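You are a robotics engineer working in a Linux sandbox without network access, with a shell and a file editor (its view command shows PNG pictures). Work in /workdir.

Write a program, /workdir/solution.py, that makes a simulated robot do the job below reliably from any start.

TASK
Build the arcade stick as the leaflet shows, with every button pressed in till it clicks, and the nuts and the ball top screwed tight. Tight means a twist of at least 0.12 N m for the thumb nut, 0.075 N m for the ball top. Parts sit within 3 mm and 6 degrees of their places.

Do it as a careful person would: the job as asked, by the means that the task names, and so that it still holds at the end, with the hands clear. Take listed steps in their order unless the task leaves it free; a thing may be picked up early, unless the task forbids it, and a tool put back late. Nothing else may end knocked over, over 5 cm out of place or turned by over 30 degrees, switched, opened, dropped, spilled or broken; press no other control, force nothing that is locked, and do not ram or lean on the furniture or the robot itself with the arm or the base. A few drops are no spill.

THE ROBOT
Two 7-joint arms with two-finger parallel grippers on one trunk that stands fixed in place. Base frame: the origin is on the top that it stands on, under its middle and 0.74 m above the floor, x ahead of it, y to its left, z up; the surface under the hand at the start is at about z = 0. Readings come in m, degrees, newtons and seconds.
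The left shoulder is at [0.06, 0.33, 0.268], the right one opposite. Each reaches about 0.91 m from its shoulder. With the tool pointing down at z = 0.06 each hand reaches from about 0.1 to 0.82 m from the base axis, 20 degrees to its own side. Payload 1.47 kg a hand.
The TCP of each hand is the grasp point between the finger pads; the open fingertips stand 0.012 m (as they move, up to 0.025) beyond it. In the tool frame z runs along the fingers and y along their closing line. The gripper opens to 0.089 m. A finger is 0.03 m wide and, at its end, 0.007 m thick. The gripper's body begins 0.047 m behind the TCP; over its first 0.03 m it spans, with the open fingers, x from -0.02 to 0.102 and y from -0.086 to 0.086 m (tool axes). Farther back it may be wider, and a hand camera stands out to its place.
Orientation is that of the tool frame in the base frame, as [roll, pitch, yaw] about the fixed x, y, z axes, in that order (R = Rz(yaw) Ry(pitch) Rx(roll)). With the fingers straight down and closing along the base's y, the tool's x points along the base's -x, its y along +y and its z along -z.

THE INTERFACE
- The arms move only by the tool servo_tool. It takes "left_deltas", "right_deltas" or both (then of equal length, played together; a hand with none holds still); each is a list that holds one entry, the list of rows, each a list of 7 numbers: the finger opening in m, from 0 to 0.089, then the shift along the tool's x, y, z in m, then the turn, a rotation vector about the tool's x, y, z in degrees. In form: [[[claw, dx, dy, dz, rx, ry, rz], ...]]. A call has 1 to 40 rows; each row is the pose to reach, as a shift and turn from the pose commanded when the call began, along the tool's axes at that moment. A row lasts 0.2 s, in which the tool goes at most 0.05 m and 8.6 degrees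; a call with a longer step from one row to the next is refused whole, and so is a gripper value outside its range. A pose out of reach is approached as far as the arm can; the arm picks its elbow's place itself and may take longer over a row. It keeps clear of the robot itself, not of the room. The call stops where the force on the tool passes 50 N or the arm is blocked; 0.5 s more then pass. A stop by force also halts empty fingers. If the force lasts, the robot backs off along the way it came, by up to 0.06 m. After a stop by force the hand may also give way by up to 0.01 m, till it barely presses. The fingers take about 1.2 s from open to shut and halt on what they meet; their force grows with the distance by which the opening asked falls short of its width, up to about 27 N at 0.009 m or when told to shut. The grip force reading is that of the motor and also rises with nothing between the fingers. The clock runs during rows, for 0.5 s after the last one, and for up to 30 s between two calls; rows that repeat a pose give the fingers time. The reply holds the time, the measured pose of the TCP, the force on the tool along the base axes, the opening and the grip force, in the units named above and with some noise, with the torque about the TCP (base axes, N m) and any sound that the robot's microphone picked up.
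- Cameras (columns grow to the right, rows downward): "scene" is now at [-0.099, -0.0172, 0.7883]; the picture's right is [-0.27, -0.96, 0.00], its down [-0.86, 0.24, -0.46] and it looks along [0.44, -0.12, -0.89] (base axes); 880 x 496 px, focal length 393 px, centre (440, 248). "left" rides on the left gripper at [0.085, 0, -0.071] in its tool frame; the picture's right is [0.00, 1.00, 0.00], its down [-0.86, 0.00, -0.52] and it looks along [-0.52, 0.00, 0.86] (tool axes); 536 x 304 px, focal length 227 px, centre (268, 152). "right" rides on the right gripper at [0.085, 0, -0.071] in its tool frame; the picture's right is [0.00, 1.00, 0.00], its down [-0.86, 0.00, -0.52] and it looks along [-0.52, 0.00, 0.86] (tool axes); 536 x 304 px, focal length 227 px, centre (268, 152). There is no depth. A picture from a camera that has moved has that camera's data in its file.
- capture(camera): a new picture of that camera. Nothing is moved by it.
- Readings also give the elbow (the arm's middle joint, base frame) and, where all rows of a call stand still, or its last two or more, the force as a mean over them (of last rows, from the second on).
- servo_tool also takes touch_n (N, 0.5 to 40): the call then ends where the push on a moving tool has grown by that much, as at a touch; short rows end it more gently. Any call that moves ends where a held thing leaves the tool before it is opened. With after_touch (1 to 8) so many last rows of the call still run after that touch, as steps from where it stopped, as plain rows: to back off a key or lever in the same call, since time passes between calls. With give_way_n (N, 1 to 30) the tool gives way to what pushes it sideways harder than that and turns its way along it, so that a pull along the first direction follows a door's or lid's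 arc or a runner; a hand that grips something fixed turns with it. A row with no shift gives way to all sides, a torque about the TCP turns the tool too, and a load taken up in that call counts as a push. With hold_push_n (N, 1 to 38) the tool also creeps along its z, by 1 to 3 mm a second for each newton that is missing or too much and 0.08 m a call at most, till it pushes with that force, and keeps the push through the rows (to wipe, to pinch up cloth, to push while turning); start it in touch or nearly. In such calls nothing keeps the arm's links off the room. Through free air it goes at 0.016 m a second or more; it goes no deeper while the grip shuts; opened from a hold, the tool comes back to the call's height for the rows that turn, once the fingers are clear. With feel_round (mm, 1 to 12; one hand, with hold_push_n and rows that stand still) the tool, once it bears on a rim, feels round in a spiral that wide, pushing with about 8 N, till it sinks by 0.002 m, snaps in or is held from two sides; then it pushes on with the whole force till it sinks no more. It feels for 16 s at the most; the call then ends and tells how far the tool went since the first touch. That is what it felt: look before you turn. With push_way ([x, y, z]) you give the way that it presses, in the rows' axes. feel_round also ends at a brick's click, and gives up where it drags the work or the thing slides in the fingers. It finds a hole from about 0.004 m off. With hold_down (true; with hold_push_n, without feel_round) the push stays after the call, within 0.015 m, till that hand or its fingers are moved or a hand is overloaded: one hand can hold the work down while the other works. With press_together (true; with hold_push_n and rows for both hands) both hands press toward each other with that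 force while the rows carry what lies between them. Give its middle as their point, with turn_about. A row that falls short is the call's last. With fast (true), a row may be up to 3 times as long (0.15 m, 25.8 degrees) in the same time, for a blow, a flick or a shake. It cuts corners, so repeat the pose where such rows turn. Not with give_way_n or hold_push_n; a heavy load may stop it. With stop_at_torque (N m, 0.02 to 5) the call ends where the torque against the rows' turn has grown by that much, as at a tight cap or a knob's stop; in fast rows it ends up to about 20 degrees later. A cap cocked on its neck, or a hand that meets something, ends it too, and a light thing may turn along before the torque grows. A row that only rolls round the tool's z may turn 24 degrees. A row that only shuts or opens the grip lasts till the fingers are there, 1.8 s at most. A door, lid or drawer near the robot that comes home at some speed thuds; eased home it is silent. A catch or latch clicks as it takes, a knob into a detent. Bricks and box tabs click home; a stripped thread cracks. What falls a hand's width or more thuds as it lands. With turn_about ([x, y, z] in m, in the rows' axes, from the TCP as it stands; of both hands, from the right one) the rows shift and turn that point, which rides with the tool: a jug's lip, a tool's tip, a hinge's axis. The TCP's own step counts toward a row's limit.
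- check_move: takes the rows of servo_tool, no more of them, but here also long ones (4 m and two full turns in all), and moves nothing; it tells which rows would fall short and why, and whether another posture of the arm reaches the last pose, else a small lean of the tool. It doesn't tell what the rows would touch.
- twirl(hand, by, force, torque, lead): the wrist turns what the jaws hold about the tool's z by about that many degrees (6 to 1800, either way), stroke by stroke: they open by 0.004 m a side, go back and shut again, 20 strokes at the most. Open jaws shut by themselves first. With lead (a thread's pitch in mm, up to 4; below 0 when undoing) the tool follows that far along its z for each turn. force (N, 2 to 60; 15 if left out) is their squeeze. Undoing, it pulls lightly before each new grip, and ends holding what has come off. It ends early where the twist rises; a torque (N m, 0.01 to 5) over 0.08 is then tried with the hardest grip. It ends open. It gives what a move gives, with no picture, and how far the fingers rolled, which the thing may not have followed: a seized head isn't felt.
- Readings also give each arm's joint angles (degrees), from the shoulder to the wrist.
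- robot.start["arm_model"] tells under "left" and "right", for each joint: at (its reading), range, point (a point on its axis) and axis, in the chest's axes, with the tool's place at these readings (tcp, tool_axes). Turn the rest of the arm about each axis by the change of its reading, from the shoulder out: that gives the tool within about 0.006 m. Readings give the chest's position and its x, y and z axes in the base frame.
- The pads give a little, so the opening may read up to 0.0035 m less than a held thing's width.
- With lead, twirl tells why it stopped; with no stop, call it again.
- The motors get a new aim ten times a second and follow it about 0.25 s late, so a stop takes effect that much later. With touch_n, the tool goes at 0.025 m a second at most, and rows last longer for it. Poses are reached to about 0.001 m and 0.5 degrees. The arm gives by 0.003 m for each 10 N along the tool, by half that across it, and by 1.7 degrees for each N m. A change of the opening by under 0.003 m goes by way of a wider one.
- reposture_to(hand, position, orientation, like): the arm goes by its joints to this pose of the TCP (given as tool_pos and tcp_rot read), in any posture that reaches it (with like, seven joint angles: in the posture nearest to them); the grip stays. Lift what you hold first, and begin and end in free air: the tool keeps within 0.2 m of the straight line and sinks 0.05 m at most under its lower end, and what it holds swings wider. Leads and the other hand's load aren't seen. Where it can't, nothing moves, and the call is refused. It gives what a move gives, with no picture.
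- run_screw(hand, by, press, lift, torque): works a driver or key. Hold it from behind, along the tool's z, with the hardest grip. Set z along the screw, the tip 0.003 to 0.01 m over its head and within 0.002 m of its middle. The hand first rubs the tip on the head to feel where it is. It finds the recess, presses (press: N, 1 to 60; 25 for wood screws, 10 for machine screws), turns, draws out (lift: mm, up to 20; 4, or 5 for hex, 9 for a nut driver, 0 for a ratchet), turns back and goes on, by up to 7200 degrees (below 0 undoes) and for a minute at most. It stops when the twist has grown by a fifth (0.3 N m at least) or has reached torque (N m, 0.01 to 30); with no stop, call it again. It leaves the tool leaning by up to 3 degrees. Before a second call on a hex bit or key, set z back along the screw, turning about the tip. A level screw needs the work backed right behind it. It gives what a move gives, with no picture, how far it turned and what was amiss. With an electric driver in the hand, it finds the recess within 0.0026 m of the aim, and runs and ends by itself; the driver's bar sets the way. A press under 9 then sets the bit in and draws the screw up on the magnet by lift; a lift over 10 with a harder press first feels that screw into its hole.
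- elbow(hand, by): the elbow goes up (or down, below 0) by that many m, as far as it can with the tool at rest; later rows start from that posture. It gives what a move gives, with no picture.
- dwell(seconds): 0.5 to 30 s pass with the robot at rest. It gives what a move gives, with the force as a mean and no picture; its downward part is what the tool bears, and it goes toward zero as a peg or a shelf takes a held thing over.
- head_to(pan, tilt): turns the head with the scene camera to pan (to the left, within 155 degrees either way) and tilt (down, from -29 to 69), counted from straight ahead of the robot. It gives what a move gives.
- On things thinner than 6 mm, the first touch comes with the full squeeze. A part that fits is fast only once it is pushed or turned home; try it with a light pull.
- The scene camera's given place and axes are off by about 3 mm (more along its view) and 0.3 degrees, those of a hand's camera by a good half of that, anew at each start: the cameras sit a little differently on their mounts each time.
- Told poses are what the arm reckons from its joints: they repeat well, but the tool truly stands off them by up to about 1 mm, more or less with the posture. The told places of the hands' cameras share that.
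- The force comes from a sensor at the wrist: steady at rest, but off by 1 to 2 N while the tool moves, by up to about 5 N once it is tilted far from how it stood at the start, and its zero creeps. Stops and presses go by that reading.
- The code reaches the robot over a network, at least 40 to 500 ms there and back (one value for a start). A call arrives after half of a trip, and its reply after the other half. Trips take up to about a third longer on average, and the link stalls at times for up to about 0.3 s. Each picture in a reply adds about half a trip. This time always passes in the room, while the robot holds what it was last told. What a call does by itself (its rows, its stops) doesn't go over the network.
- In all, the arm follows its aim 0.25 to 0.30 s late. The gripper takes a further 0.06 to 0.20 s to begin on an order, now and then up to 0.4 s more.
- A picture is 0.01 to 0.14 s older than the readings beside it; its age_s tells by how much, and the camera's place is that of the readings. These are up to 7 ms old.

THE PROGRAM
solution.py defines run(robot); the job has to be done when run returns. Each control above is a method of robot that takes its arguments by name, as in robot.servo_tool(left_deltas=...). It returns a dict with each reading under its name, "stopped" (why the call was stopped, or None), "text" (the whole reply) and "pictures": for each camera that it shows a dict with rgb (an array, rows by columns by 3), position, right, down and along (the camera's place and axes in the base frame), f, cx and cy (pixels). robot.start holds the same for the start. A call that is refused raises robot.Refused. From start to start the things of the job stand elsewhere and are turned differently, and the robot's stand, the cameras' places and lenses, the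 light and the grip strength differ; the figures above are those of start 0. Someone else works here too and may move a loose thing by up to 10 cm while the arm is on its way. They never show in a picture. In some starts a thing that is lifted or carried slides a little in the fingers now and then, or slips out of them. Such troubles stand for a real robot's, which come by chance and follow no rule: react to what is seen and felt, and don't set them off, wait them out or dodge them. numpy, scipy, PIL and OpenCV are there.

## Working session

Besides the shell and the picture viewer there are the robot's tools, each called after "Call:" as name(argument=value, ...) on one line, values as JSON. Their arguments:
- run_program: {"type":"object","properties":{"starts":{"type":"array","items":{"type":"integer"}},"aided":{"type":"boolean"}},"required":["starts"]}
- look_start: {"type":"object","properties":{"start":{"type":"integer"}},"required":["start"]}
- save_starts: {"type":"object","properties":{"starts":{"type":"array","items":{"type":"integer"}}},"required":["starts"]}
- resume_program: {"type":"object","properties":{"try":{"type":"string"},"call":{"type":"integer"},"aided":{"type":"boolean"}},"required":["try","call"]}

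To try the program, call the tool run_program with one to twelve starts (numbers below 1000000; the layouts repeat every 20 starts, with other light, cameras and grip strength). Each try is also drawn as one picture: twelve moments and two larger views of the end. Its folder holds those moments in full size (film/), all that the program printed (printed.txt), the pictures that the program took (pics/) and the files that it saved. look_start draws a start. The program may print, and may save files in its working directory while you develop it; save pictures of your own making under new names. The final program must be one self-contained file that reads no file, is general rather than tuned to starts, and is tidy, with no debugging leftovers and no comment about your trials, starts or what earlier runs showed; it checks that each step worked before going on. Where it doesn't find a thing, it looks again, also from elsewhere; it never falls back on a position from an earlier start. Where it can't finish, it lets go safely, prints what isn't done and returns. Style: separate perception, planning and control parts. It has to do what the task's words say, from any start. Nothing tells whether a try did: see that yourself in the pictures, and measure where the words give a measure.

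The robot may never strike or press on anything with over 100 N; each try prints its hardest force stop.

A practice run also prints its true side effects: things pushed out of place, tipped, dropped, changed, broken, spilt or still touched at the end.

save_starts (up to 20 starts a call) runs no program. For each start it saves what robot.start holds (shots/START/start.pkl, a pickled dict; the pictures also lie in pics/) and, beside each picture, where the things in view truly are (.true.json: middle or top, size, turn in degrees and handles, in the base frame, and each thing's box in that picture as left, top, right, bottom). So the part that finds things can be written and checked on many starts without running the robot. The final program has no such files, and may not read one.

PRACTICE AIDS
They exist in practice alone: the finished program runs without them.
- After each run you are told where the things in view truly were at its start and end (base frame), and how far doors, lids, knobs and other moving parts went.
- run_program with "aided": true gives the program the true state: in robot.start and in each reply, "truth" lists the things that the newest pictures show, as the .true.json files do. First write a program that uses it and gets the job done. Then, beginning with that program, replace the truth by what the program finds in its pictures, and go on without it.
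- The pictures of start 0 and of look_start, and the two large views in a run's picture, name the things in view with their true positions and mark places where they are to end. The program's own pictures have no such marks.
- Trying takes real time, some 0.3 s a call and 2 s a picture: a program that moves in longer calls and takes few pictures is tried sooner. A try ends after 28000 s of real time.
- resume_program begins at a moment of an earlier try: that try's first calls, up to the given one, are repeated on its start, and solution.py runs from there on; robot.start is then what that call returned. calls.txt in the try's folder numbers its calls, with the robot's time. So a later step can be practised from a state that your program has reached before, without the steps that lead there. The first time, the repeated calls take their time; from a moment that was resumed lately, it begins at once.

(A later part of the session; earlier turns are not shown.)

```bash
cd /workdir; wc -l src/*.py; ls tools exp runs | head -150
```

```text
   129 src/control.py
   267 src/finders.py
    97 src/geometry.py
   208 src/grasps.py
   227 src/job.py
    84 src/kin.py
   157 src/parts.py
   183 src/planning.py
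   143 src/robot_model.py
   288 src/scene.py
   408 src/skills.py
   279 src/vision.py
  2470 total
exp:
drops.py
lift.py
probe.py
slips.py

runs:
002_start1
003_start0
004_start4
005_start0
006_start0
007_start0
008_start14
008_start3
008_start5
008_start7
009_start0
010_start0
011_start0
012_start0
013_start0
014_start0
015_start0
016_start0
017_start0
018_start20
018_start21
018_start22
018_start29
019_start40
019_start42
020_start42
021_start42
022_start40
022_start41
022_start42
022_start43
023_start44
023_start45
023_start48
023_start59
024_start48
025_start0
026_start2
027_start46
027_start47
027_start50
027_start51
027_start52
027_start53
027_start54
027_start55
027_start56
027_start57
027_start58
028_start65
028_start68
028_start76
028_start79
029_start2
030_start2
031_start65
031_start68
031_start75
031_start76
032_start10
032_start11
033_start45
034_start80
034_start81
034_start82
034_start83
035_start84
035_start85
035_start86
035_start87
036_start88
036_start89
036_start90

tools:
__pycache__
alltruth.py
bench.py
build.py
bundle.py
carve.py
carve_plan.pkl
carve_run.py
common.py
crop.py
dev.py
digest.sh
dims.py
dropset.py
ed.py
exp.py
fallen_bench.py
fallen_bench2.py
lay.py
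layouts.py
mont.py
overlay_arm.py
par.sh
reach.py
st.py
story.sh
truths.py
vis.py
```

```bash
cd /workdir; cat src/geometry.py src/robot_model.py src/parts.py
```

```text
import copy
import itertools
from dataclasses import dataclass, field

import cv2
import numpy as np
from scipy.spatial.transform import Rotation


# ============================================================================
# Geometry
# ============================================================================

MM = 0.001
UP = np.array([0.0, 0.0, 1.0])


def rot_z(deg):
    a = np.radians(np.asarray(deg, float))
    c, s, o, i = np.cos(a), np.sin(a), np.zeros_like(a), np.ones_like(a)
    return np.stack([c, -s, o, s, c, o, o, o, i], -1).reshape(a.shape + (3, 3))


def rot_y(deg):
    a = np.radians(np.asarray(deg, float))
    c, s, o, i = np.cos(a), np.sin(a), np.zeros_like(a), np.ones_like(a)
    return np.stack([c, o, s, o, i, o, -s, o, c], -1).reshape(a.shape + (3, 3))


def rot_vec(deg):
    return Rotation.from_rotvec(deg, degrees=True).as_matrix()


def turn_of(R):
    return Rotation.from_matrix(R).as_rotvec(degrees=True)


def wrap(deg, period=360.0):
    return (np.asarray(deg) + period / 2) % period - period / 2


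def norm(v):
    return np.linalg.norm(v, axis=-1)


def unit(v):
    return v / np.maximum(norm(v), 1e-12)[..., None]


def bearing(v):
    return float(np.degrees(np.arctan2(v[1], v[0])))


class Pose:
    """A rigid frame: place p and axes R. `a @ b` chains frames, `a(x)` maps points."""

    def __init__(self, p=(0.0, 0.0, 0.0), R=None):
        self.p = np.array(p, float)
        self.R = np.eye(3) if R is None else np.array(R, float)

    def __matmul__(self, other):
        return Pose(self(other.p), self.R @ other.R)

    def __call__(self, points):
        return np.asarray(points, float) @ self.R.T + self.p

    def inverse(self):
        return Pose(-self.p @ self.R, self.R.T)

    def shifted(self, by):
        return Pose(self.p + by, self.R)

    def raised(self, by):
        return self.shifted(by * UP)

    @property
    def yaw(self):
        return bearing(self.R[:, 0])

    @property
    def tilt(self):
        return float(np.degrees(np.arccos(np.clip(self.R[2, 2], -1, 1))))


def upright(p, yaw=0.0):
    return Pose(p, rot_z(yaw))


def tool_down(heading=0.0, pitch=0.0):
    """Tool axes with the fingers down and the camera facing `heading`; `pitch` swings the fingertips that way."""
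    return rot_z(heading) @ rot_y(-pitch) @ np.diag([-1.0, 1.0, -1.0])


LOG = []  # DEV
def log(*items):  # DEV
    with np.printoptions(precision=2, suppress=True, linewidth=200), open('log.txt', 'a') as out:  # DEV
        print(*items, file=out)  # DEV
from geometry import *
# ============================================================================
# The robot's build
# ============================================================================

FULL_OPEN = 0.089
FINGER_HALF_WIDTH = 0.015
CAMERA_IN_TOOL = Pose([0.085, 0.0, -0.071], [[0, -0.8567, -0.5158], [1, 0, 0], [0, -0.5158, 0.8567]])


def fingertip(width):
    """How far the fingertips stand beyond the TCP at this opening."""
    return np.sqrt(0.055 ** 2 - (width / 2 - 0.0095) ** 2) - 0.0305


def sphere_chain(a, b, radius):
    """Rows of x, y, z, radius (m) that fill a capsule given in mm."""
    a, b = np.array(a, float), np.array(b, float)
    steps = np.linspace(0, 1, int(np.ceil(norm(b - a) / radius)) + 1)[:, None]
    return np.c_[a + steps * (b - a), np.full(len(steps), radius)] * MM


def finger_spheres(width):
    half, tip = width / 2 / MM, fingertip(width) / MM
    rows = []
    for side in (1, -1):
        rows += [(x, side * (half + 3.3), tip - z, 3.6) for x in (-12, -4, 4, 12) for z in (3.6, 12)]
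        rows += [(x, side * (half + 6), tip - z, 7) for x in (-7, 7) for z in (17, 31)]
        rows += [(0, side * (half + y), tip - z, 14) for y, z in ((8, 46), (22, 59), (34, 68))]
    return np.array(rows) * MM


PALM_SPHERES = np.array([
    (0, -30, -68, 25), (0, 0, -68, 25), (0, 30, -68, 25), (0, -20, -100, 34), (0, 20, -100, 34), (0, 0, -135, 46),
    (0, 0, -170, 50), (-38, 0, -100, 29), (62, 0, -105, 14), (92, 0, -82, 22)]) * MM

LINK_CAPSULES = [
    (0, (0, 0, -180), (0, 0, -20), 52), (0, (0, -10, 0), (0, 68, 0), 52),
    (1, (0, 70, 40), (0, 70, 115), 48), (1, (0, 20, 125), (0, 0, 190), 48),
    (2, (0, 5, 235), (20, 10, 280), 47), (2, (52, 19, 293), (52, -20, 293), 52),
    (3, (0, -70, 0), (-5, -72, 8), 52), (3, (-35, -85, 40), (-80, -84, 85), 39), (3, (-80, -50, 98), (-80, 0, 100), 47),
    (3, (-79, 0, 140), (-78, 0, 180), 44),
    (4, (0, 0, -150), (0, -30, -112), 40), (4, (0, -56, -78), (0, -56, -40), 31), (4, (0, 0, 0), (0, -50, 0), 41),
    (5, (0, 19, 0), (-78, 2, -4), 41), (5, (-40, 0, 28), (-76, 0, 52), 40)]

HEAD_POLE = np.vstack([sphere_chain((0, 0, 10), (0, 0, 30), 62), sphere_chain((0, 0, 105), (58, 0, 105), 30),
                       sphere_chain((0, 0, 130), (-160, 0, 740), 28), sphere_chain((-125, 0, 830), (-125, 0, 831), 100)])


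class Kinematics:
    """One arm: its frames for given joint angles, and its postures for a given tool pose."""

    UPPER = np.array([0.0525, 0.0, 0.293])
    FORE = np.array([-0.0775, 0.0, 0.3425])
    HAND = np.array([-0.076, 0.0, 0.247])

    def __init__(self, model, chest):
        self.shoulder = np.array(model['point'][0]) + chest
        odd = np.sign(model['axis'][0][2])
        self.sign = np.array([odd, 1, odd, 1, odd, 1, odd])
        self.low, self.high = np.array(model['range'], float).T
        chains = [(link, sphere_chain(a, b, r) * (1, odd, 1, 1)) for link, a, b, r in LINK_CAPSULES]
        self.links = [np.vstack([c for link, c in chains if link == k]) for k in range(6)]
        self.link_of = np.concatenate([np.full(len(s), k) for k, s in enumerate(self.links)])
        self.foot_guard = np.r_[self.shoulder + (0.014, 0, -0.208), 0.049]

    def frames(self, q):
        """Axes and origins of the seven links; the last is the tool."""
        a = np.asarray(q, float) * self.sign
        axes = [rot_z(a[..., 0])]
        for j in range(1, 7):
            axes.append(axes[-1] @ (rot_y(a[..., j]) if j % 2 else rot_z(a[..., j] + (180 if j == 6 else 0))))
        shoulder = np.broadcast_to(self.shoulder, a.shape[:-1] + (3,))
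        elbow = shoulder + axes[2] @ self.UPPER
        wrist = elbow + axes[3] @ self.FORE
        return axes, [shoulder, shoulder, shoulder, elbow, wrist, wrist, wrist + axes[5] @ self.HAND]

    def tool(self, q):
        axes, origins = self.frames(q)
        return Pose(origins[6], axes[6])

    def spheres(self, q, hand):
        """Centres and radii of the spheres round the links, followed by those of `hand` (tool frame)."""
        axes, origins = self.frames(q)
        groups = self.links + [hand]
        centres = [s[:, :3] @ np.swapaxes(R, -1, -2) + o[..., None, :] for s, R, o in zip(groups, axes, origins)]
        return np.concatenate(centres, -2), np.concatenate([s[:, 3] for s in groups])

    def jacobian(self, q):
        axes, origins = self.frames(q)
        spin = np.stack([axes[j][..., 1 if j % 2 else 2] * self.sign[j] for j in range(7)], -2)
        lever = origins[6][..., None, :] - np.stack(origins, -2)
        return np.swapaxes(np.concatenate([np.cross(spin, lever), spin], -1), -1, -2)

    def follow(self, q, shift, turn=(0, 0, 0), steps=4):
        """Joint angles along a straight tool move, taking the least joint motion as the servo does."""
        twist = np.concatenate(np.broadcast_arrays(shift, np.radians(turn)), -1)[..., None] / steps

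        def advance(at):
            J = self.jacobian(at)
            Jt = np.swapaxes(J, -1, -2)
            return np.degrees(Jt @ np.linalg.inv(J @ Jt + 1e-7 * np.eye(6)) @ twist)[..., 0]

        path = [np.array(q, float)]
        for _ in range(steps):
            path.append(path[-1] + advance(path[-1] + advance(path[-1]) / 2))
        return np.stack(path)

    def limit_gap(self, q):
        return np.minimum(q - self.low, self.high - q)

    def postures(self, pose, step=4.0):
        """Joint angles, sampled along the arm's free motion, that put the tool at `pose`."""
        psi = np.radians(np.arange(0, 360, step))[:, None]
        z = pose.R[:, 2]
        x6 = np.cos(psi) * pose.R[:, 0] + np.sin(psi) * pose.R[:, 1]
        span = pose.p - self.HAND[2] * z - self.HAND[0] * x6 - self.shoulder
        upper, fore = norm(self.UPPER), norm(self.FORE)
        with np.errstate(invalid='ignore'):
            bend = np.arccos((norm(span) ** 2 - upper ** 2 - fore ** 2) / (2 * upper * fore))
            q4 = np.degrees(bend + np.arctan2(*self.UPPER[::2]) - np.arctan2(*self.FORE[::2]))
            local = self.UPPER @ rot_y(q4) + self.FORE
            along, across = span @ z, np.sum(span * x6, 1)
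            spread = np.arccos(local[:, 2] / np.hypot(along, across))
        found = []
        for side in (1, -1):
            t = (np.arctan2(across, along) + side * spread)[:, None]
            z4 = np.cos(t) * z + np.sin(t) * x6
            x4 = unit(span - local[:, 2:] * z4) * np.sign(local[:, :1])
            y4, y6 = np.cross(z4, x4), np.cross(z, x6)
            R3 = np.stack([x4, y4, z4], -1) @ rot_y(-q4)
            q5 = np.arctan2(-np.sum(y6 * x4, 1), np.sum(y6 * y4, 1))
            for lean in (1, -1):
                q1 = np.arctan2(lean * R3[:, 1, 2], lean * R3[:, 0, 2])
                q2 = lean * np.arccos(np.clip(R3[:, 2, 2], -1, 1))
                q3 = np.arctan2(lean * R3[:, 2, 1], -lean * R3[:, 2, 0])
                found.append(np.degrees(np.stack([q1, q2, q3, np.radians(q4), q5, -t[:, 0], -psi[:, 0] - np.pi], 1)))
        q = np.concatenate(found)
        q = q[np.isfinite(q).all(1)] * self.sign
        q[:, [0, 2, 4, 5, 6]] = wrap(q[:, [0, 2, 4, 5, 6]])
        return q[(self.limit_gap(q) > 0).all(1)]


from robot_model import *
# ============================================================================
# The kit. A part's frame has its origin in the middle of its underside;
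# for the case, the panel and the board, x runs to the leaflet's right and y to its back.
# ============================================================================

def drum(radius, low, high=None, at=(0, 0)):
    """Corners of an upright cylinder, or of a flat disc, given in mm."""
    a = np.linspace(0, 2 * np.pi, 48, endpoint=False)
    rim = np.c_[np.cos(a), np.sin(a)] * radius + at
    return np.vstack([np.c_[rim, np.full(len(a), z)] for z in {low, low if high is None else high}]) * MM


def block(xs, ys, zs):
    """Corners of a box, or of a flat rectangle, given in mm."""
    return np.array(list(itertools.product(xs, ys, zs)), float) * MM


def dome(radius, centre_z):
    heights = radius * np.sin(np.radians(np.arange(-84, 90, 7)))
    return np.vstack([drum(np.sqrt(radius ** 2 - h ** 2), centre_z + h) for h in heights if centre_z + h >= 0])


def slab(half_x, half_y, corner, low, high=None):
    """Corners of a box, or of a flat rectangle, with rounded upright edges, given in mm."""
    return np.vstack([drum(corner, low, high, (sx * (half_x - corner), sy * (half_y - corner)))[::4]
                      for sx in (1, -1) for sy in (1, -1)])


ANY = np.zeros(3)
DARKER = np.full(3, 1 / 3)
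BLUER = np.array([0.7, 0.0, -0.7])


@dataclass
class Shape:
    """Convex `pieces` from the bottom up, and `sunk` ones that show only through the last of them.

    `contrast` tells for the first pieces how they differ in colour from what surrounds them.
    """
    pieces: list
    contrast: tuple = ()
    sunk: tuple = ()

    def placed(self, pose):
        return Shape([pose(piece) for piece in self.pieces], self.contrast, tuple(pose(piece) for piece in self.sunk))


def button_shape(flange, contrast=()):
    body = np.vstack([drum(flange - 3.8, 0), drum(flange - 2.1, 2.7, 21)])
    return Shape([drum(flange - 0.2, 21.3, 22.9), body, drum(flange - 0.8, 24.1), drum(flange - 3.9, 27.3)], contrast)


def button_all_round(flange):
    rim = np.vstack([drum(flange - 0.2, 21.3, 22.9), drum(flange - 0.8, 24.1)])
    return Shape([drum(flange - 3.8, 0), np.vstack([drum(flange - 3.8, 0), drum(flange - 2.1, 2.7, 21)]), rim, drum(flange - 3.9, 24.1, 27.3)])


@dataclass(eq=False)
class Kind:
    """A kind of part: how many there are, its look and its size. A `symmetry` of 0 means that it is round."""
    name: str
    count: int
    shape: Shape
    colours: tuple
    height: float
    radius: float = 0.0
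    half: tuple = (0.0, 0.0)
    symmetry: float = 0.0

    @property
    def reach(self):
        return self.radius + float(norm(np.array(self.half)))


STUDS = np.array([(-98, 63), (98, 63), (98, -63), (-98, -63)])
LEVER_AT = np.array([-58, -6])
BOARD_AT = np.array([40, 30])
TEAL_HOLES = np.array([(2, 2), (40, 10), (78, 6)])
ORANGE_HOLES = np.array([(2, -36), (40, -28), (78, -32)])
WHITE_HOLES = np.array([(-8, 50), (25, 50), (58, 50)])

PANEL_PRINT = [slab(110, 75, 6, 3), block((-86, 86), (-68, -64), (3,)), drum(33, 3, at=LEVER_AT), drum(29.5, 3, at=LEVER_AT)]
PANEL_CONTRAST = (-DARKER, -BLUER, BLUER, -BLUER)
PANEL_HOLES = [drum(radius, 3, at=at) for radius, holes in
               ((11.2, [LEVER_AT]), (15.45, TEAL_HOLES), (15.45, ORANGE_HOLES), (12.4, WHITE_HOLES)) for at in holes]

CASE_WALLS = np.vstack([slab(106.5, 71.5, 6, 0), slab(109, 74, 6, 4, 44), slab(109.5, 74.5, 6, 48)])

CASE = Kind('case', 1, Shape([CASE_WALLS, slab(101.7, 66.7, 12, 48)], (BLUER, -BLUER, -BLUER), (slab(102.8, 67.8, 12, 8.2),)),
            ('navy',), 0.048, half=(0.11, 0.075), symmetry=360)
PANEL = Kind('panel', 1, Shape(PANEL_PRINT + PANEL_HOLES, PANEL_CONTRAST), ('pale teal',), 0.003, half=(0.11, 0.075), symmetry=360)
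LEVER = Kind('lever unit', 1, Shape([block((-24.9, 24.9), (-24.9, 24.9), (0, 16.5)), block((-25.6, 25.6), (-25.6, 25.6), (32, 33.7)),
                                     drum(4.25, 34, 73), drum(2.7, 73, 82.5)], (DARKER,)),
             ('dark', 'white', 'red'), 0.034, half=(0.026, 0.026), symmetry=90)
BOARD = Kind('encoder board', 1, Shape([block((-33, 33), (-19.9, 19.9), (0, 1.3)), block((-5.8, 5.8), (-5.8, 5.8), (2.9,)),
                                        drum(2.3, 1.3, at=(-26.1, 0)), drum(2.3, 1.3, at=(26.1, 0)),
                                        block((-12, 12), (10.7, 20), (10.5,)), block((-26, 26), (-20.1, -12.8), (1.6, 11.2))]),
             ('blue',), 0.011, half=(0.033, 0.02), symmetry=360)
NUT = Kind('thumb nut', 4, Shape([drum(9.9, 4.8, 16), drum(2.3, 16)], (ANY, DARKER)), ('brass',), 0.016, 0.01)
TEAL = Kind('teal button', 3, button_shape(16.3), ('teal',), 0.029, 0.0165)
ORANGE = Kind('orange button', 3, button_shape(16.3), ('orange',), 0.029, 0.0165)
WHITE = Kind('white button', 3, button_shape(13.6, (-DARKER,)), ('white',), 0.029, 0.0135)
SLEEVE = Kind('shaft sleeve', 1, Shape([drum(6.4, 0, 37.5)], (DARKER,)), ('dark',), 0.038, 0.007)
WASHER = Kind('dust washer', 1, Shape([drum(19, 0, 1.9), drum(7, 1.9)]), ('dim',), 0.003, 0.019)
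BALL = Kind('ball top', 1, Shape([dome(17.25, 14.85)]), ('orange',), 0.032, 0.0175)
BUTTONS = (TEAL, ORANGE, WHITE)
LOOSE_KINDS = [LEVER, BOARD, NUT, TEAL, ORANGE, WHITE, SLEEVE, WASHER, BALL]
STAND_HEIGHT = {PANEL: 0.012, WASHER: 0.010}

ALL_ROUND = {kind: Shape(kind.shape.pieces) for kind in (PANEL, LEVER, BOARD, WASHER)} | {
    NUT: Shape([drum(2.3, 0), drum(6.7, 0, 4.8), *NUT.shape.pieces]), SLEEVE: Shape([drum(6.4, 0, 37.5)]),
    TEAL: button_all_round(16.3), ORANGE: button_all_round(16.3), WHITE: button_all_round(13.6), BALL: Shape(BALL.shape.pieces)}


def corners(kind, pose):
    return pose(np.vstack(ALL_ROUND[kind].pieces))


@dataclass
class Solid:
    """An upright prism on the table: a rectangle (`half`) grown by `radius`, up to height `top`."""
    centre: np.ndarray
    top: float
    radius: float = 0.0
    half: tuple = (0.0, 0.0)
    yaw: float = 0.0

    def plan_distance(self, points):
        local = np.abs((points[..., :2] - self.centre[:2]) @ rot_z(self.yaw)[:2, :2]) - self.half
        return norm(np.maximum(local, 0)) + np.minimum(local.max(-1), 0) - self.radius

    def distance(self, points):
        side, above = self.plan_distance(points), points[..., 2] - self.top
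        return np.hypot(np.maximum(side, 0), np.maximum(above, 0)) + np.minimum(np.maximum(side, above), 0)


@dataclass
class Room:
    """The fixed surroundings: the wall on the right, and the leaflets (y from, y to, x of the foot) that lean at the back."""
    wall_y: float
    leaflets: list

    LEAFLET_NORMAL = np.array([-0.81, 0.0, 0.587])
    LEAFLET_HEIGHT = 0.27
    LEAFLET_DEPTH = 0.19

    def distance(self, points):
        x, y, z = np.moveaxis(points, -1, 0)
        gap = np.minimum(y - self.wall_y, min(foot for *_, foot in self.leaflets) + self.LEAFLET_DEPTH - x)
        for low, high, foot in self.leaflets:
            front = np.maximum((points - (foot, 0, 0)) @ self.LEAFLET_NORMAL, z - self.LEAFLET_HEIGHT)
            beside = np.maximum(low - y, y - high)
            gap = np.minimum(gap, np.hypot(np.maximum(front, 0), np.maximum(beside, 0)) + np.minimum(np.maximum(front, beside), 0))
        return gap
```

```bash
cd /workdir; cat src/vision.py; cat src/control.py
```

```text
from parts import *
# ============================================================================
# Perception: pictures and shape matching
# ============================================================================

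def finger_pieces(width):
    """Convex pieces (tool frame) that cover the fingers and their links."""
    half, tip = width / 2 / MM, fingertip(width) / MM
    pieces = [block((-16.5, 16.5), (half, half + 7.5), (tip + 0.5, tip - 12)),
              block((-16.5, 16.5), (half, half + 13), (tip - 10, tip - 40)),
              block((-15, 15), (half, half + 19), (tip - 33, tip - 46)),
              np.vstack([block((-12, 12), (half, half + 22), (tip - 43,)), block((-14, 14), (8, 52 + 0.6 * half), (-62,))])]
    return pieces + [piece * (1, -1, 1) for piece in pieces]


class Picture:
    """A picture with its camera's geometry, a mask of what the robot hides, and colour and edge maps."""

    HUES = {'orange': (10, 29, 0.55), 'brass': (35, 56, 0.42), 'teal': (170, 198, 0.42), 'blue': (210, 234, 0.36),
            'pale teal': (165, 205, 0.1), 'navy': (205, 245, 0.22), 'red': (-15, 9, 0.4)}
    EDGE_NOISE = 0.022

    def __init__(self, shot, correction, robot_spheres, fingers=()):
        self.told = Pose(shot['position'], np.column_stack([shot['right'], shot['down'], shot['along']]))
        self.lens = (float(shot['f']), shot['cx'] - 0.5, shot['cy'] - 0.5)
        self.correct(correction)
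        rgb = np.asarray(shot['rgb'], np.float32)
        self.size = np.array(rgb.shape[1::-1])
        self.clear = self._clear_of(robot_spheres, fingers)

        grey = self.clear & (np.ptp(rgb, axis=2) < 0.25 * rgb.max(2)) & (rgb.max(2) > 35) & (rgb.max(2) < 240)
        neutral = np.median(rgb[grey], 0) if grey.sum() > 500 else np.full(3, 110, np.float32)
        self.rgb = cv2.GaussianBlur(rgb * (110 / neutral), (0, 0), 0.7)
        gx, gy = (cv2.Sobel(np.log(self.rgb + 14), cv2.CV_32F, *order) / 8 for order in ((1, 0), (0, 1)))
        self.gradient = np.stack([gx, gy], 2) * self.clear[..., None, None]
        xx, xy, yy = (gx * gx).mean(2), (gx * gy).mean(2), (gy * gy).mean(2)
        self.edges = np.dstack([xx - yy, 2 * xy]) / (xx + yy + self.EDGE_NOISE ** 2)[..., None]
        self.edges[~self.clear] = 0
        self.colours = self._colour_masks()

    def correct(self, correction):
        """Sets the camera's geometry: the told one, shifted (mm), turned (degrees) and zoomed (percent)."""
        self.correction = np.array(correction, float)
        camera = self.told @ Pose(self.correction[:3] * MM, rot_vec(self.correction[3:6]))
        f, cx, cy = self.lens
        self.eye, self.f = camera.p, f * (1 + self.correction[6] / 100)
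        self.matrix = np.array([[self.f, 0, cx], [0, self.f, cy], [0, 0, 1]]) @ camera.R.T

    def without(self, pieces):
        """The same picture with the convex `pieces` masked out as well."""
        hidden = np.zeros(self.clear.shape, np.uint8)
        for piece in pieces:
            if ((piece - self.eye) @ self.matrix[2]).min() > 0.01:
                cv2.fillConvexPoly(hidden, cv2.convexHull(self.project(piece).round().astype(np.int32)), 1)
        masked = copy.copy(self)
        masked.clear = self.clear & (cv2.dilate(hidden, np.ones((5, 5), np.uint8)) == 0)
        return masked

    def softened(self):
        """The same picture with its edges spread, so that a rough guess already meets them."""
        soft = copy.copy(self)
        soft.edges = cv2.GaussianBlur(self.edges, (0, 0), 1.3)
        return soft

    def _clear_of(self, spheres, fingers):
        rays = unit(self.rays(np.dstack(np.meshgrid(*(np.arange(2, n, 4) for n in self.size)))))
        centres = spheres[:, :3] - self.eye
        ahead = rays.astype(np.float32) @ centres.T.astype(np.float32)
        hit = (ahead > np.sqrt(np.maximum(norm(centres) ** 2 - spheres[:, 3] ** 2, 0))).any(-1)
        hidden = cv2.resize(hit.astype(np.uint8), tuple(self.size), interpolation=cv2.INTER_NEAREST)
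        for piece in fingers:
            cv2.fillConvexPoly(hidden, cv2.convexHull(self.project(piece).round().astype(np.int32)), 1)
        hidden[[0, -1]] = hidden[:, [0, -1]] = 1
        return cv2.dilate(hidden, np.ones((3, 3), np.uint8)) == 0

    def _colour_masks(self):
        hue, saturation, value = cv2.split(cv2.cvtColor(self.rgb, cv2.COLOR_RGB2HSV))
        masks = {name: ((hue - low) % 360 < high - low) & (saturation > least) & (value > 22)
                 for name, (low, high, least) in self.HUES.items()}
        plain = np.where(self.clear & (saturation < 0.25), value, 110)[::4, ::4]
        around = cv2.medianBlur(np.clip(plain, 0, 255).astype(np.uint8), 25).astype(np.float32)
        relative = value / np.maximum(cv2.resize(around, tuple(self.size)), 40)
        masks['white'] = (relative > 1.27) & (saturation < 0.2)
        masks['dark'] = (relative < 0.6) & (saturation < 0.3)
        masks['dim'] = (relative < 0.84) & (saturation < 0.3)
        return {name: mask & self.clear for name, mask in masks.items()}

    def coloured(self, colours):
        return np.any([self.colours[name] for name in colours], 0) & self.clear

    def project(self, points):
        h = (points - self.eye) @ self.matrix.T
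        return h[..., :2] / np.maximum(h[..., 2:], 0.01)

    def rays(self, pixels):
        pixels = np.asarray(pixels, float)
        return np.concatenate([pixels, np.ones_like(pixels[..., :1])], -1) @ np.linalg.inv(self.matrix).T

    def pixel_size(self, point):
        return float(max((point - self.eye) @ self.matrix[2], 0.01) / self.f)

    def at(self, image, pixels):
        """Values of `image` at the nearest pixels; beyond the border, those of the border."""
        u, v = np.moveaxis(np.clip(pixels + 0.5, 0, self.size - 1).astype(int), -1, 0)
        return image[v, u]

    def sees(self, points):
        return self.at(self.clear, self.project(points))


@dataclass
class Outline:
    """Points on a shape's visible edges (part frame), with their normals in the picture and their pieces' contrast."""
    points: np.ndarray
    normals: np.ndarray
    contrast: np.ndarray

    def agreement(self, picture, pixels):
        """How well the picture's edges at `pixels` run along the outline, from -1 to 1."""
        nx, ny = self.normals.T
        aligned = np.sum(picture.at(picture.edges, pixels) * np.c_[nx * nx - ny * ny, 2 * nx * ny], -1)
        if not self.contrast.any():
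            return aligned
        gx, gy = np.einsum('...nak,nk->a...n', picture.at(picture.gradient, pixels), self.contrast)
        outward, along = gx * nx + gy * ny, gx * ny - gy * nx
        signed = (outward * np.abs(outward) - along ** 2) / (gx * gx + gy * gy + picture.EDGE_NOISE ** 2)
        return np.where(self.contrast.any(1), signed, aligned)


class Hull:
    """A convex piece's silhouette in a picture."""

    def __init__(self, picture, piece, pose):
        pixels = picture.project(pose(piece))
        order = cv2.convexHull(pixels.astype(np.float32), returnPoints=False)[:, 0]
        self.corners, self.pixels = piece[order], pixels[order]
        run = np.roll(self.pixels, -1, 0) - self.pixels
        self.outward = unit(run[:, ::-1] * (1, -1))
        self.lengths = np.r_[0, np.cumsum(norm(run))]

    def samples(self, spacing):
        along = np.arange(min(spacing, self.lengths[-1]) / 2, self.lengths[-1], spacing)
        side = np.searchsorted(self.lengths, along, 'right') - 1
        share = ((along - self.lengths[side]) / np.diff(self.lengths)[side])[:, None]
        return self.corners[side] * (1 - share) + np.roll(self.corners, -1, 0)[side] * share, self.outward[side]

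    def distance(self, pixels):
        return (pixels @ self.outward.T - np.sum(self.pixels * self.outward, 1)).max(1)


def outline(picture, shape, pose, count=130):
    """The edges of `shape` at `pose`; each piece hides those behind it."""
    pieces = shape.pieces[::1 if pose.inverse()(picture.eye)[2] > 0 else -1]
    hulls = [Hull(picture, piece, pose) for piece in (*pieces, *shape.sunk)]
    spacing = max(sum(hull.lengths[-1] for hull in hulls) / count, 1.2)
    points, normals, contrast = [], [], []
    for k, hull in enumerate(hulls):
        samples, outward = hull.samples(spacing)
        pixels = picture.project(pose(samples))
        free = np.ones(len(samples), bool)
        for cover in hulls[k + 1:len(pieces)]:
            free &= cover.distance(pixels) > 0.7
        if shape.sunk and k >= len(pieces) - 1:
            free &= hulls[-1 if k < len(pieces) else len(pieces) - 1].distance(pixels) < 0
        points.append(samples[free])
        normals.append(outward[free])
        contrast.append(np.tile(shape.contrast[k] if k < len(shape.contrast) else ANY, (free.sum(), 1)))
    return Outline(np.vstack(points), np.vstack(normals), np.vstack(contrast))


def support(picture, edges, pose, shifts):
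    """For each shift of the pose, the outline's summed agreement with the picture and the count of its visible points."""
    pixels = picture.project(pose(edges.points) + shifts[:, None])
    return edges.agreement(picture, pixels).sum(1), picture.at(picture.clear, pixels).sum(1)


def disc_of_shifts(span, step):
    ticks = np.arange(-int(span / step), int(span / step) + 1) * step
    return np.array([(x, y, 0) for x in ticks for y in ticks if np.hypot(x, y) <= span + step / 2])


def best_shift(pictures, shape, pose, shifts, count):
    """The score and the pose for that one of `shifts` which the pictures support best."""
    outlines = [outline(picture, shape, pose, count) for picture in pictures]
    agreement, seen = np.sum([support(p, edges, pose, shifts) for p, edges in zip(pictures, outlines)], 0)
    score = agreement / np.maximum(seen, 0.6 * max(1, *(len(edges.points) for edges in outlines)))
    return score.max(), pose.shifted(shifts[score.argmax()])


def search(pictures, shape, pose, span, step, turns=(0,), count=90):
    """The pose within `span` of `pose`, and turned by one of `turns`, that the pictures support best."""
    shifts = disc_of_shifts(span, step)
    tries = [best_shift(pictures, shape, Pose(pose.p, rot_z(turn) @ pose.R), shifts, count) for turn in turns]
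    return max(tries, key=lambda entry: entry[0])[1]


def nearest_edges(picture, edges, pixels, reach):
    """For each outline pixel, the signed distance to the strongest edge across it, and whether there is one."""
    steps = np.arange(-reach - 0.75, reach + 0.76, 0.25)
    grid = (pixels[:, None] + steps[:, None] * edges.normals[:, None]).astype(np.float32)
    profile = cv2.remap(picture.rgb, grid[..., 0], grid[..., 1], cv2.INTER_CUBIC, borderMode=cv2.BORDER_REPLICATE)
    rise = (profile[:, 4:] - profile[:, :-4]) / (profile.mean(1, keepdims=True) + 30)
    slope = np.where(edges.contrast.any(1)[:, None], np.einsum('nsk,nk->ns', rise, edges.contrast), norm(rise))
    peak = np.clip(slope.argmax(1), 1, slope.shape[1] - 2)
    before, top, after = (slope[np.arange(len(peak)), peak + k] for k in (-1, 0, 1))
    offset = steps[2:-2][peak] + 0.25 * np.clip((before - after) / (2 * (before - 2 * top + after) - 1e-9), -1, 1)
    aligned = edges.agreement(picture, pixels + offset[:, None] * edges.normals) > 0.3
    return offset, aligned & (top >= np.maximum(before, after))


@dataclass
class Fit:
    """A fitted pose; `quality` is the share of the visible outline that lies on edges, `seen` the share that is visible."""
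    pose: Pose
    quality: float
    seen: float


SLIDE = (0, 1)
SLIDE_AND_TURN = (0, 1, 5)
ANY_WAY = (0, 1, 2, 3, 4, 5)
CAMERA = (6, 7, 8, 9, 10, 11, 12)
CAMERA_STIFFNESS = (0.7, 0.7, 0.3, 70, 70, 70, 8)


def refine(pictures, shape, pose, freedoms, reaches=(2.5, 1.5, 1.5), count=200, trust=0.05):
    """Moves `pose` along its `freedoms` till the outline lies on the pictures' edges.

    The freedoms count x, y, z, the turns about them, and then the entries of the pictures' common correction.
    `trust` holds the pose at its first value where the edges say little.
    """
    stiffness = np.r_[np.full(6, trust), CAMERA_STIFFNESS][list(freedoms)]
    departure = np.r_[np.zeros(6), pictures[0].correction][list(freedoms)]

    def moved(values):
        change = np.zeros(13)
        change[list(freedoms)] = values
        if max(freedoms) in CAMERA:
            for picture in pictures:
                picture.correct(correction + change[6:])
        return Pose(pose.p + change[:3] * MM, rot_vec(change[3:6]) @ pose.R)

    def across(trial):
        return np.concatenate([np.sum(p.project(trial(e.points)) * e.normals, 1) for p, e in zip(pictures, outlines)])

    for reach in (*reaches, None):
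        correction = pictures[0].correction
        outlines = [outline(picture, shape, pose, count) for picture in pictures]
        measured = [(*nearest_edges(p, e, p.project(pose(e.points)), reach or 1.5), p.sees(pose(e.points)))
                    for p, e in zip(pictures, outlines) if len(e.points)]
        if not measured:
            return Fit(pose, 0.0, 0.0)
        offset, found, visible = map(np.concatenate, zip(*measured))
        found &= visible
        if reach is None or found.sum() < 8:
            break
        now = across(pose)
        slopes = np.column_stack([(across(moved(0.1 * axis)) - now) / 0.1 for axis in np.eye(len(freedoms))])[found]
        values = np.zeros(len(freedoms))
        for scale in (reach, reach / 2, reach / 4, reach / 4):
            weighted = slopes.T / (1 + ((slopes @ values - offset[found]) / scale) ** 2)
            values = np.linalg.solve(weighted @ slopes + np.diag(stiffness), weighted @ offset[found] - stiffness * departure)
        pose, departure = moved(values), departure + values
    closeness = np.where(found, np.exp(-0.5 * (offset / 0.8) ** 2), 0)
    return Fit(pose, float(closeness.sum() / max(visible.sum(), 8)), float(visible.mean()))


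def colour_share(picture, shape, pose, colours):
    """The share of the shape's visible silhouette that shows one of these colours."""
    pixels = picture.project(pose(np.vstack(shape.pieces)))
    low = np.clip(pixels.min(0).astype(int), 0, picture.size - 1)
    high = np.clip(pixels.max(0).astype(int) + 2, low + 1, picture.size)
    inside = np.zeros((high - low)[::-1], np.uint8)
    cv2.fillConvexPoly(inside, cv2.convexHull((np.clip(pixels - low, -5000, 5000)).round().astype(np.int32)), 1)
    window = np.s_[low[1]:high[1], low[0]:high[0]]
    inside = (inside > 0) & picture.clear[window]
    return float((picture.coloured(colours)[window] & inside).sum() / max(inside.sum(), 1))


from grasps import *
# ============================================================================
# Control: the arms
# ============================================================================

OUT_OF_REACH = 'the place is out of reach'


class Trouble(Exception):
    """A step did not work out."""


class Arm:
    """One arm's moves. It keeps track of the commanded pose, which the rows are relative to."""

    def __init__(self, link, side):
        self.link = link
        self.side = side
        self.kin = Kinematics(link.robot.start['arm_model'][side], np.array(link.reply['chest position']))
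        self.aim = self.pose
        self.opening = FULL_OPEN

    def reading(self, name):
        return np.array(self.link.reply[f'{self.side}_{name}'])

    @property
    def pose(self):
        return Pose(self.reading('tool_pos'), Rotation.from_euler('xyz', self.reading('tcp_rot'), degrees=True).as_matrix())

    @property
    def q(self):
        return self.reading('joint angles')

    @property
    def width(self):
        return float(self.reading('width'))

    @property
    def force(self):
        return self.reading('force')

    def spheres(self):
        centres, radii = self.kin.spheres(self.q, np.vstack([PALM_SPHERES, finger_spheres(self.width)]))
        return np.c_[centres, radii]

    def aim_for(self, pose):
        """The pose to command so that the tool comes to stand at `pose`, given how far it stands off its aim now."""
        return pose.shifted(self.aim.p - self.pose.p)

    def call(self, name, **arguments):
        """Runs a control that leaves the tool wherever it ends."""
        reply = self.link.call(name, hand=self.side, **arguments)
        self.aim = self.pose
        return reply

    def play(self, poses, opening=None, **options):
        """Sends the tool through `poses`, one row each; returns why it stopped early, or None."""
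        opening = self.opening if opening is None else float(np.clip(opening, 0, FULL_OPEN))
        back = self.aim.inverse()
        rows = [[opening, *map(float, back(p.p)), *map(float, turn_of(back.R @ p.R))] for p in poses]
        reply = self.link.call('servo_tool', **{f'{self.side}_deltas': [rows]}, **options)
        self.opening = opening
        short = 'out of reach' in reply['text'] and norm(self.pose.p - poses[-1].p) > 0.002
        stopped = reply['stopped'] or (OUT_OF_REACH if short else None)
        self.aim = self.pose if stopped or 'hold_push_n' in options else poses[-1]
        return stopped

    def line(self, start, goal, step):
        turn = turn_of(goal.R @ start.R.T)
        count = int(max(1, np.ceil(norm(goal.p - start.p) / step), np.ceil(norm(turn) / 8)))
        return [Pose(start.p + (goal.p - start.p) * t, rot_vec(turn * t) @ start.R) for t in np.arange(1, count + 1) / count]

    def move(self, *goals, opening=None, step=0.04, rest=0, **options):
        """Straight moves through `goals`, followed by `rest` rows at rest."""
        poses = [self.aim]
        for goal in goals:
            poses += self.line(poses[-1], goal, step)
        return self.play(poses[1:] + poses[-1:] * rest, opening, **options)

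    def shift(self, by, **options):
        return self.move(self.aim.shifted(np.asarray(by, float)), **options)

    def roll(self, degrees, lead=0.0, start=None):
        """Poses that turn the tool about its z and advance it by `lead` per turn; the first rows give the fingers time."""
        angles = np.r_[np.sign(degrees) * np.array([0.5, 1]), np.linspace(0, degrees, int(abs(degrees) / 23.5) + 2)[1:]]
        return [(start or self.aim) @ Pose((0, 0, lead * angle / 360), rot_z(angle)) for angle in angles]

    def grip(self, opening):
        return self.play([self.aim], opening)

    def reposture(self, q, pose=None):
        pose = self.kin.tool(q) if pose is None else pose
        reply = self.call('reposture_to', position=pose.p.tolist(), like=q.tolist(),
                          orientation=Rotation.from_matrix(pose.R).as_euler('xyz', degrees=True).tolist())
        if not reply['stopped']:
            self.aim = pose
        return reply['stopped']


class Link:
    """The line to the robot; it remembers the newest readings."""

    def __init__(self, robot):
        self.robot = robot
        self.reply = robot.start
        self.clicks = 0

    def call(self, name, **arguments):
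        self.reply = {**self.reply, **getattr(self.robot, name)(**arguments)}
        heard = [line for line in self.reply['text'].splitlines() if line.startswith('heard')]
        self.clicks += any('snap' in line or 'click' in line for line in heard)
        self.calls = getattr(self, 'calls', 0) + 1  # DEV
        if self.reply['time'] > TIME_CAP: raise SystemError('time cap')  # DEV
        extra = [l for l in self.reply['text'].split('\n') if not l.startswith(('left_', 'right_', 'chest', 'head', 'time', 'left j', 'right j', 'taken'))]  # DEV
        extra = [l.split('; the commanded')[0].replace('(right hand): the force on the tool changed by as much as was asked', 'touch') for l in extra]  # DEV
        if name != 'capture' and any(extra): log('     #', self.calls, name, self.reply['time'], extra, np.array(self.reply['right_force']))  # DEV
        return self.reply
TIME_CAP = 2200  # DEV
def truth(worker, kind, pose):  # DEV
    things = [t for t in worker.link.reply.get('truth') or [] if t['name'].endswith(kind.name)]  # DEV
    if not things: return ''  # DEV
    t = min(things, key=lambda t: norm(np.array(t['centre'][:2]) - pose.p[:2]))  # DEV
    return f"TRUE {(np.array(t['centre']) * 1000).round().astype(int).tolist()} yaw {t.get('yaw')} tilt {t.get('tilt')} z {t.get('foot_top_z')}"  # DEV
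def dump(worker, shot):  # DEV
    import pickle  # DEV
    state = dict(reply={k: v for k, v in worker.link.reply.items() if k not in ('pictures', 'text')}, correction=worker.correction, rest=worker.planner.rest_of_robot, spheres=worker.arm.spheres()[:len(worker.arm.kin.link_of)],  # DEV
                 case=worker.scene.case and (worker.scene.case.p, worker.scene.case.R), room=(worker.scene.room.wall_y, worker.scene.room.leaflets), load=worker.load and (worker.load.kind.name, worker.load.in_hand.p, worker.load.in_hand.R),  # DEV
                 mounted=[(k.name, s.p) for k, s in worker.scene.mounted], loose=[(p.kind.name, p.pose.p, p.pose.R, p.merit, p.grain, p.fallen) for p in worker.scene.loose], homes=[(k.name, p.p, p.R) for k, p in worker.scene.homes.items()], upset=[k.name for k in worker.scene.upset], truth=worker.link.reply.get('truth'))  # DEV
    with open('states.pkl', 'ab') as out: pickle.dump((worker.link.calls, state), out)  # DEV
```

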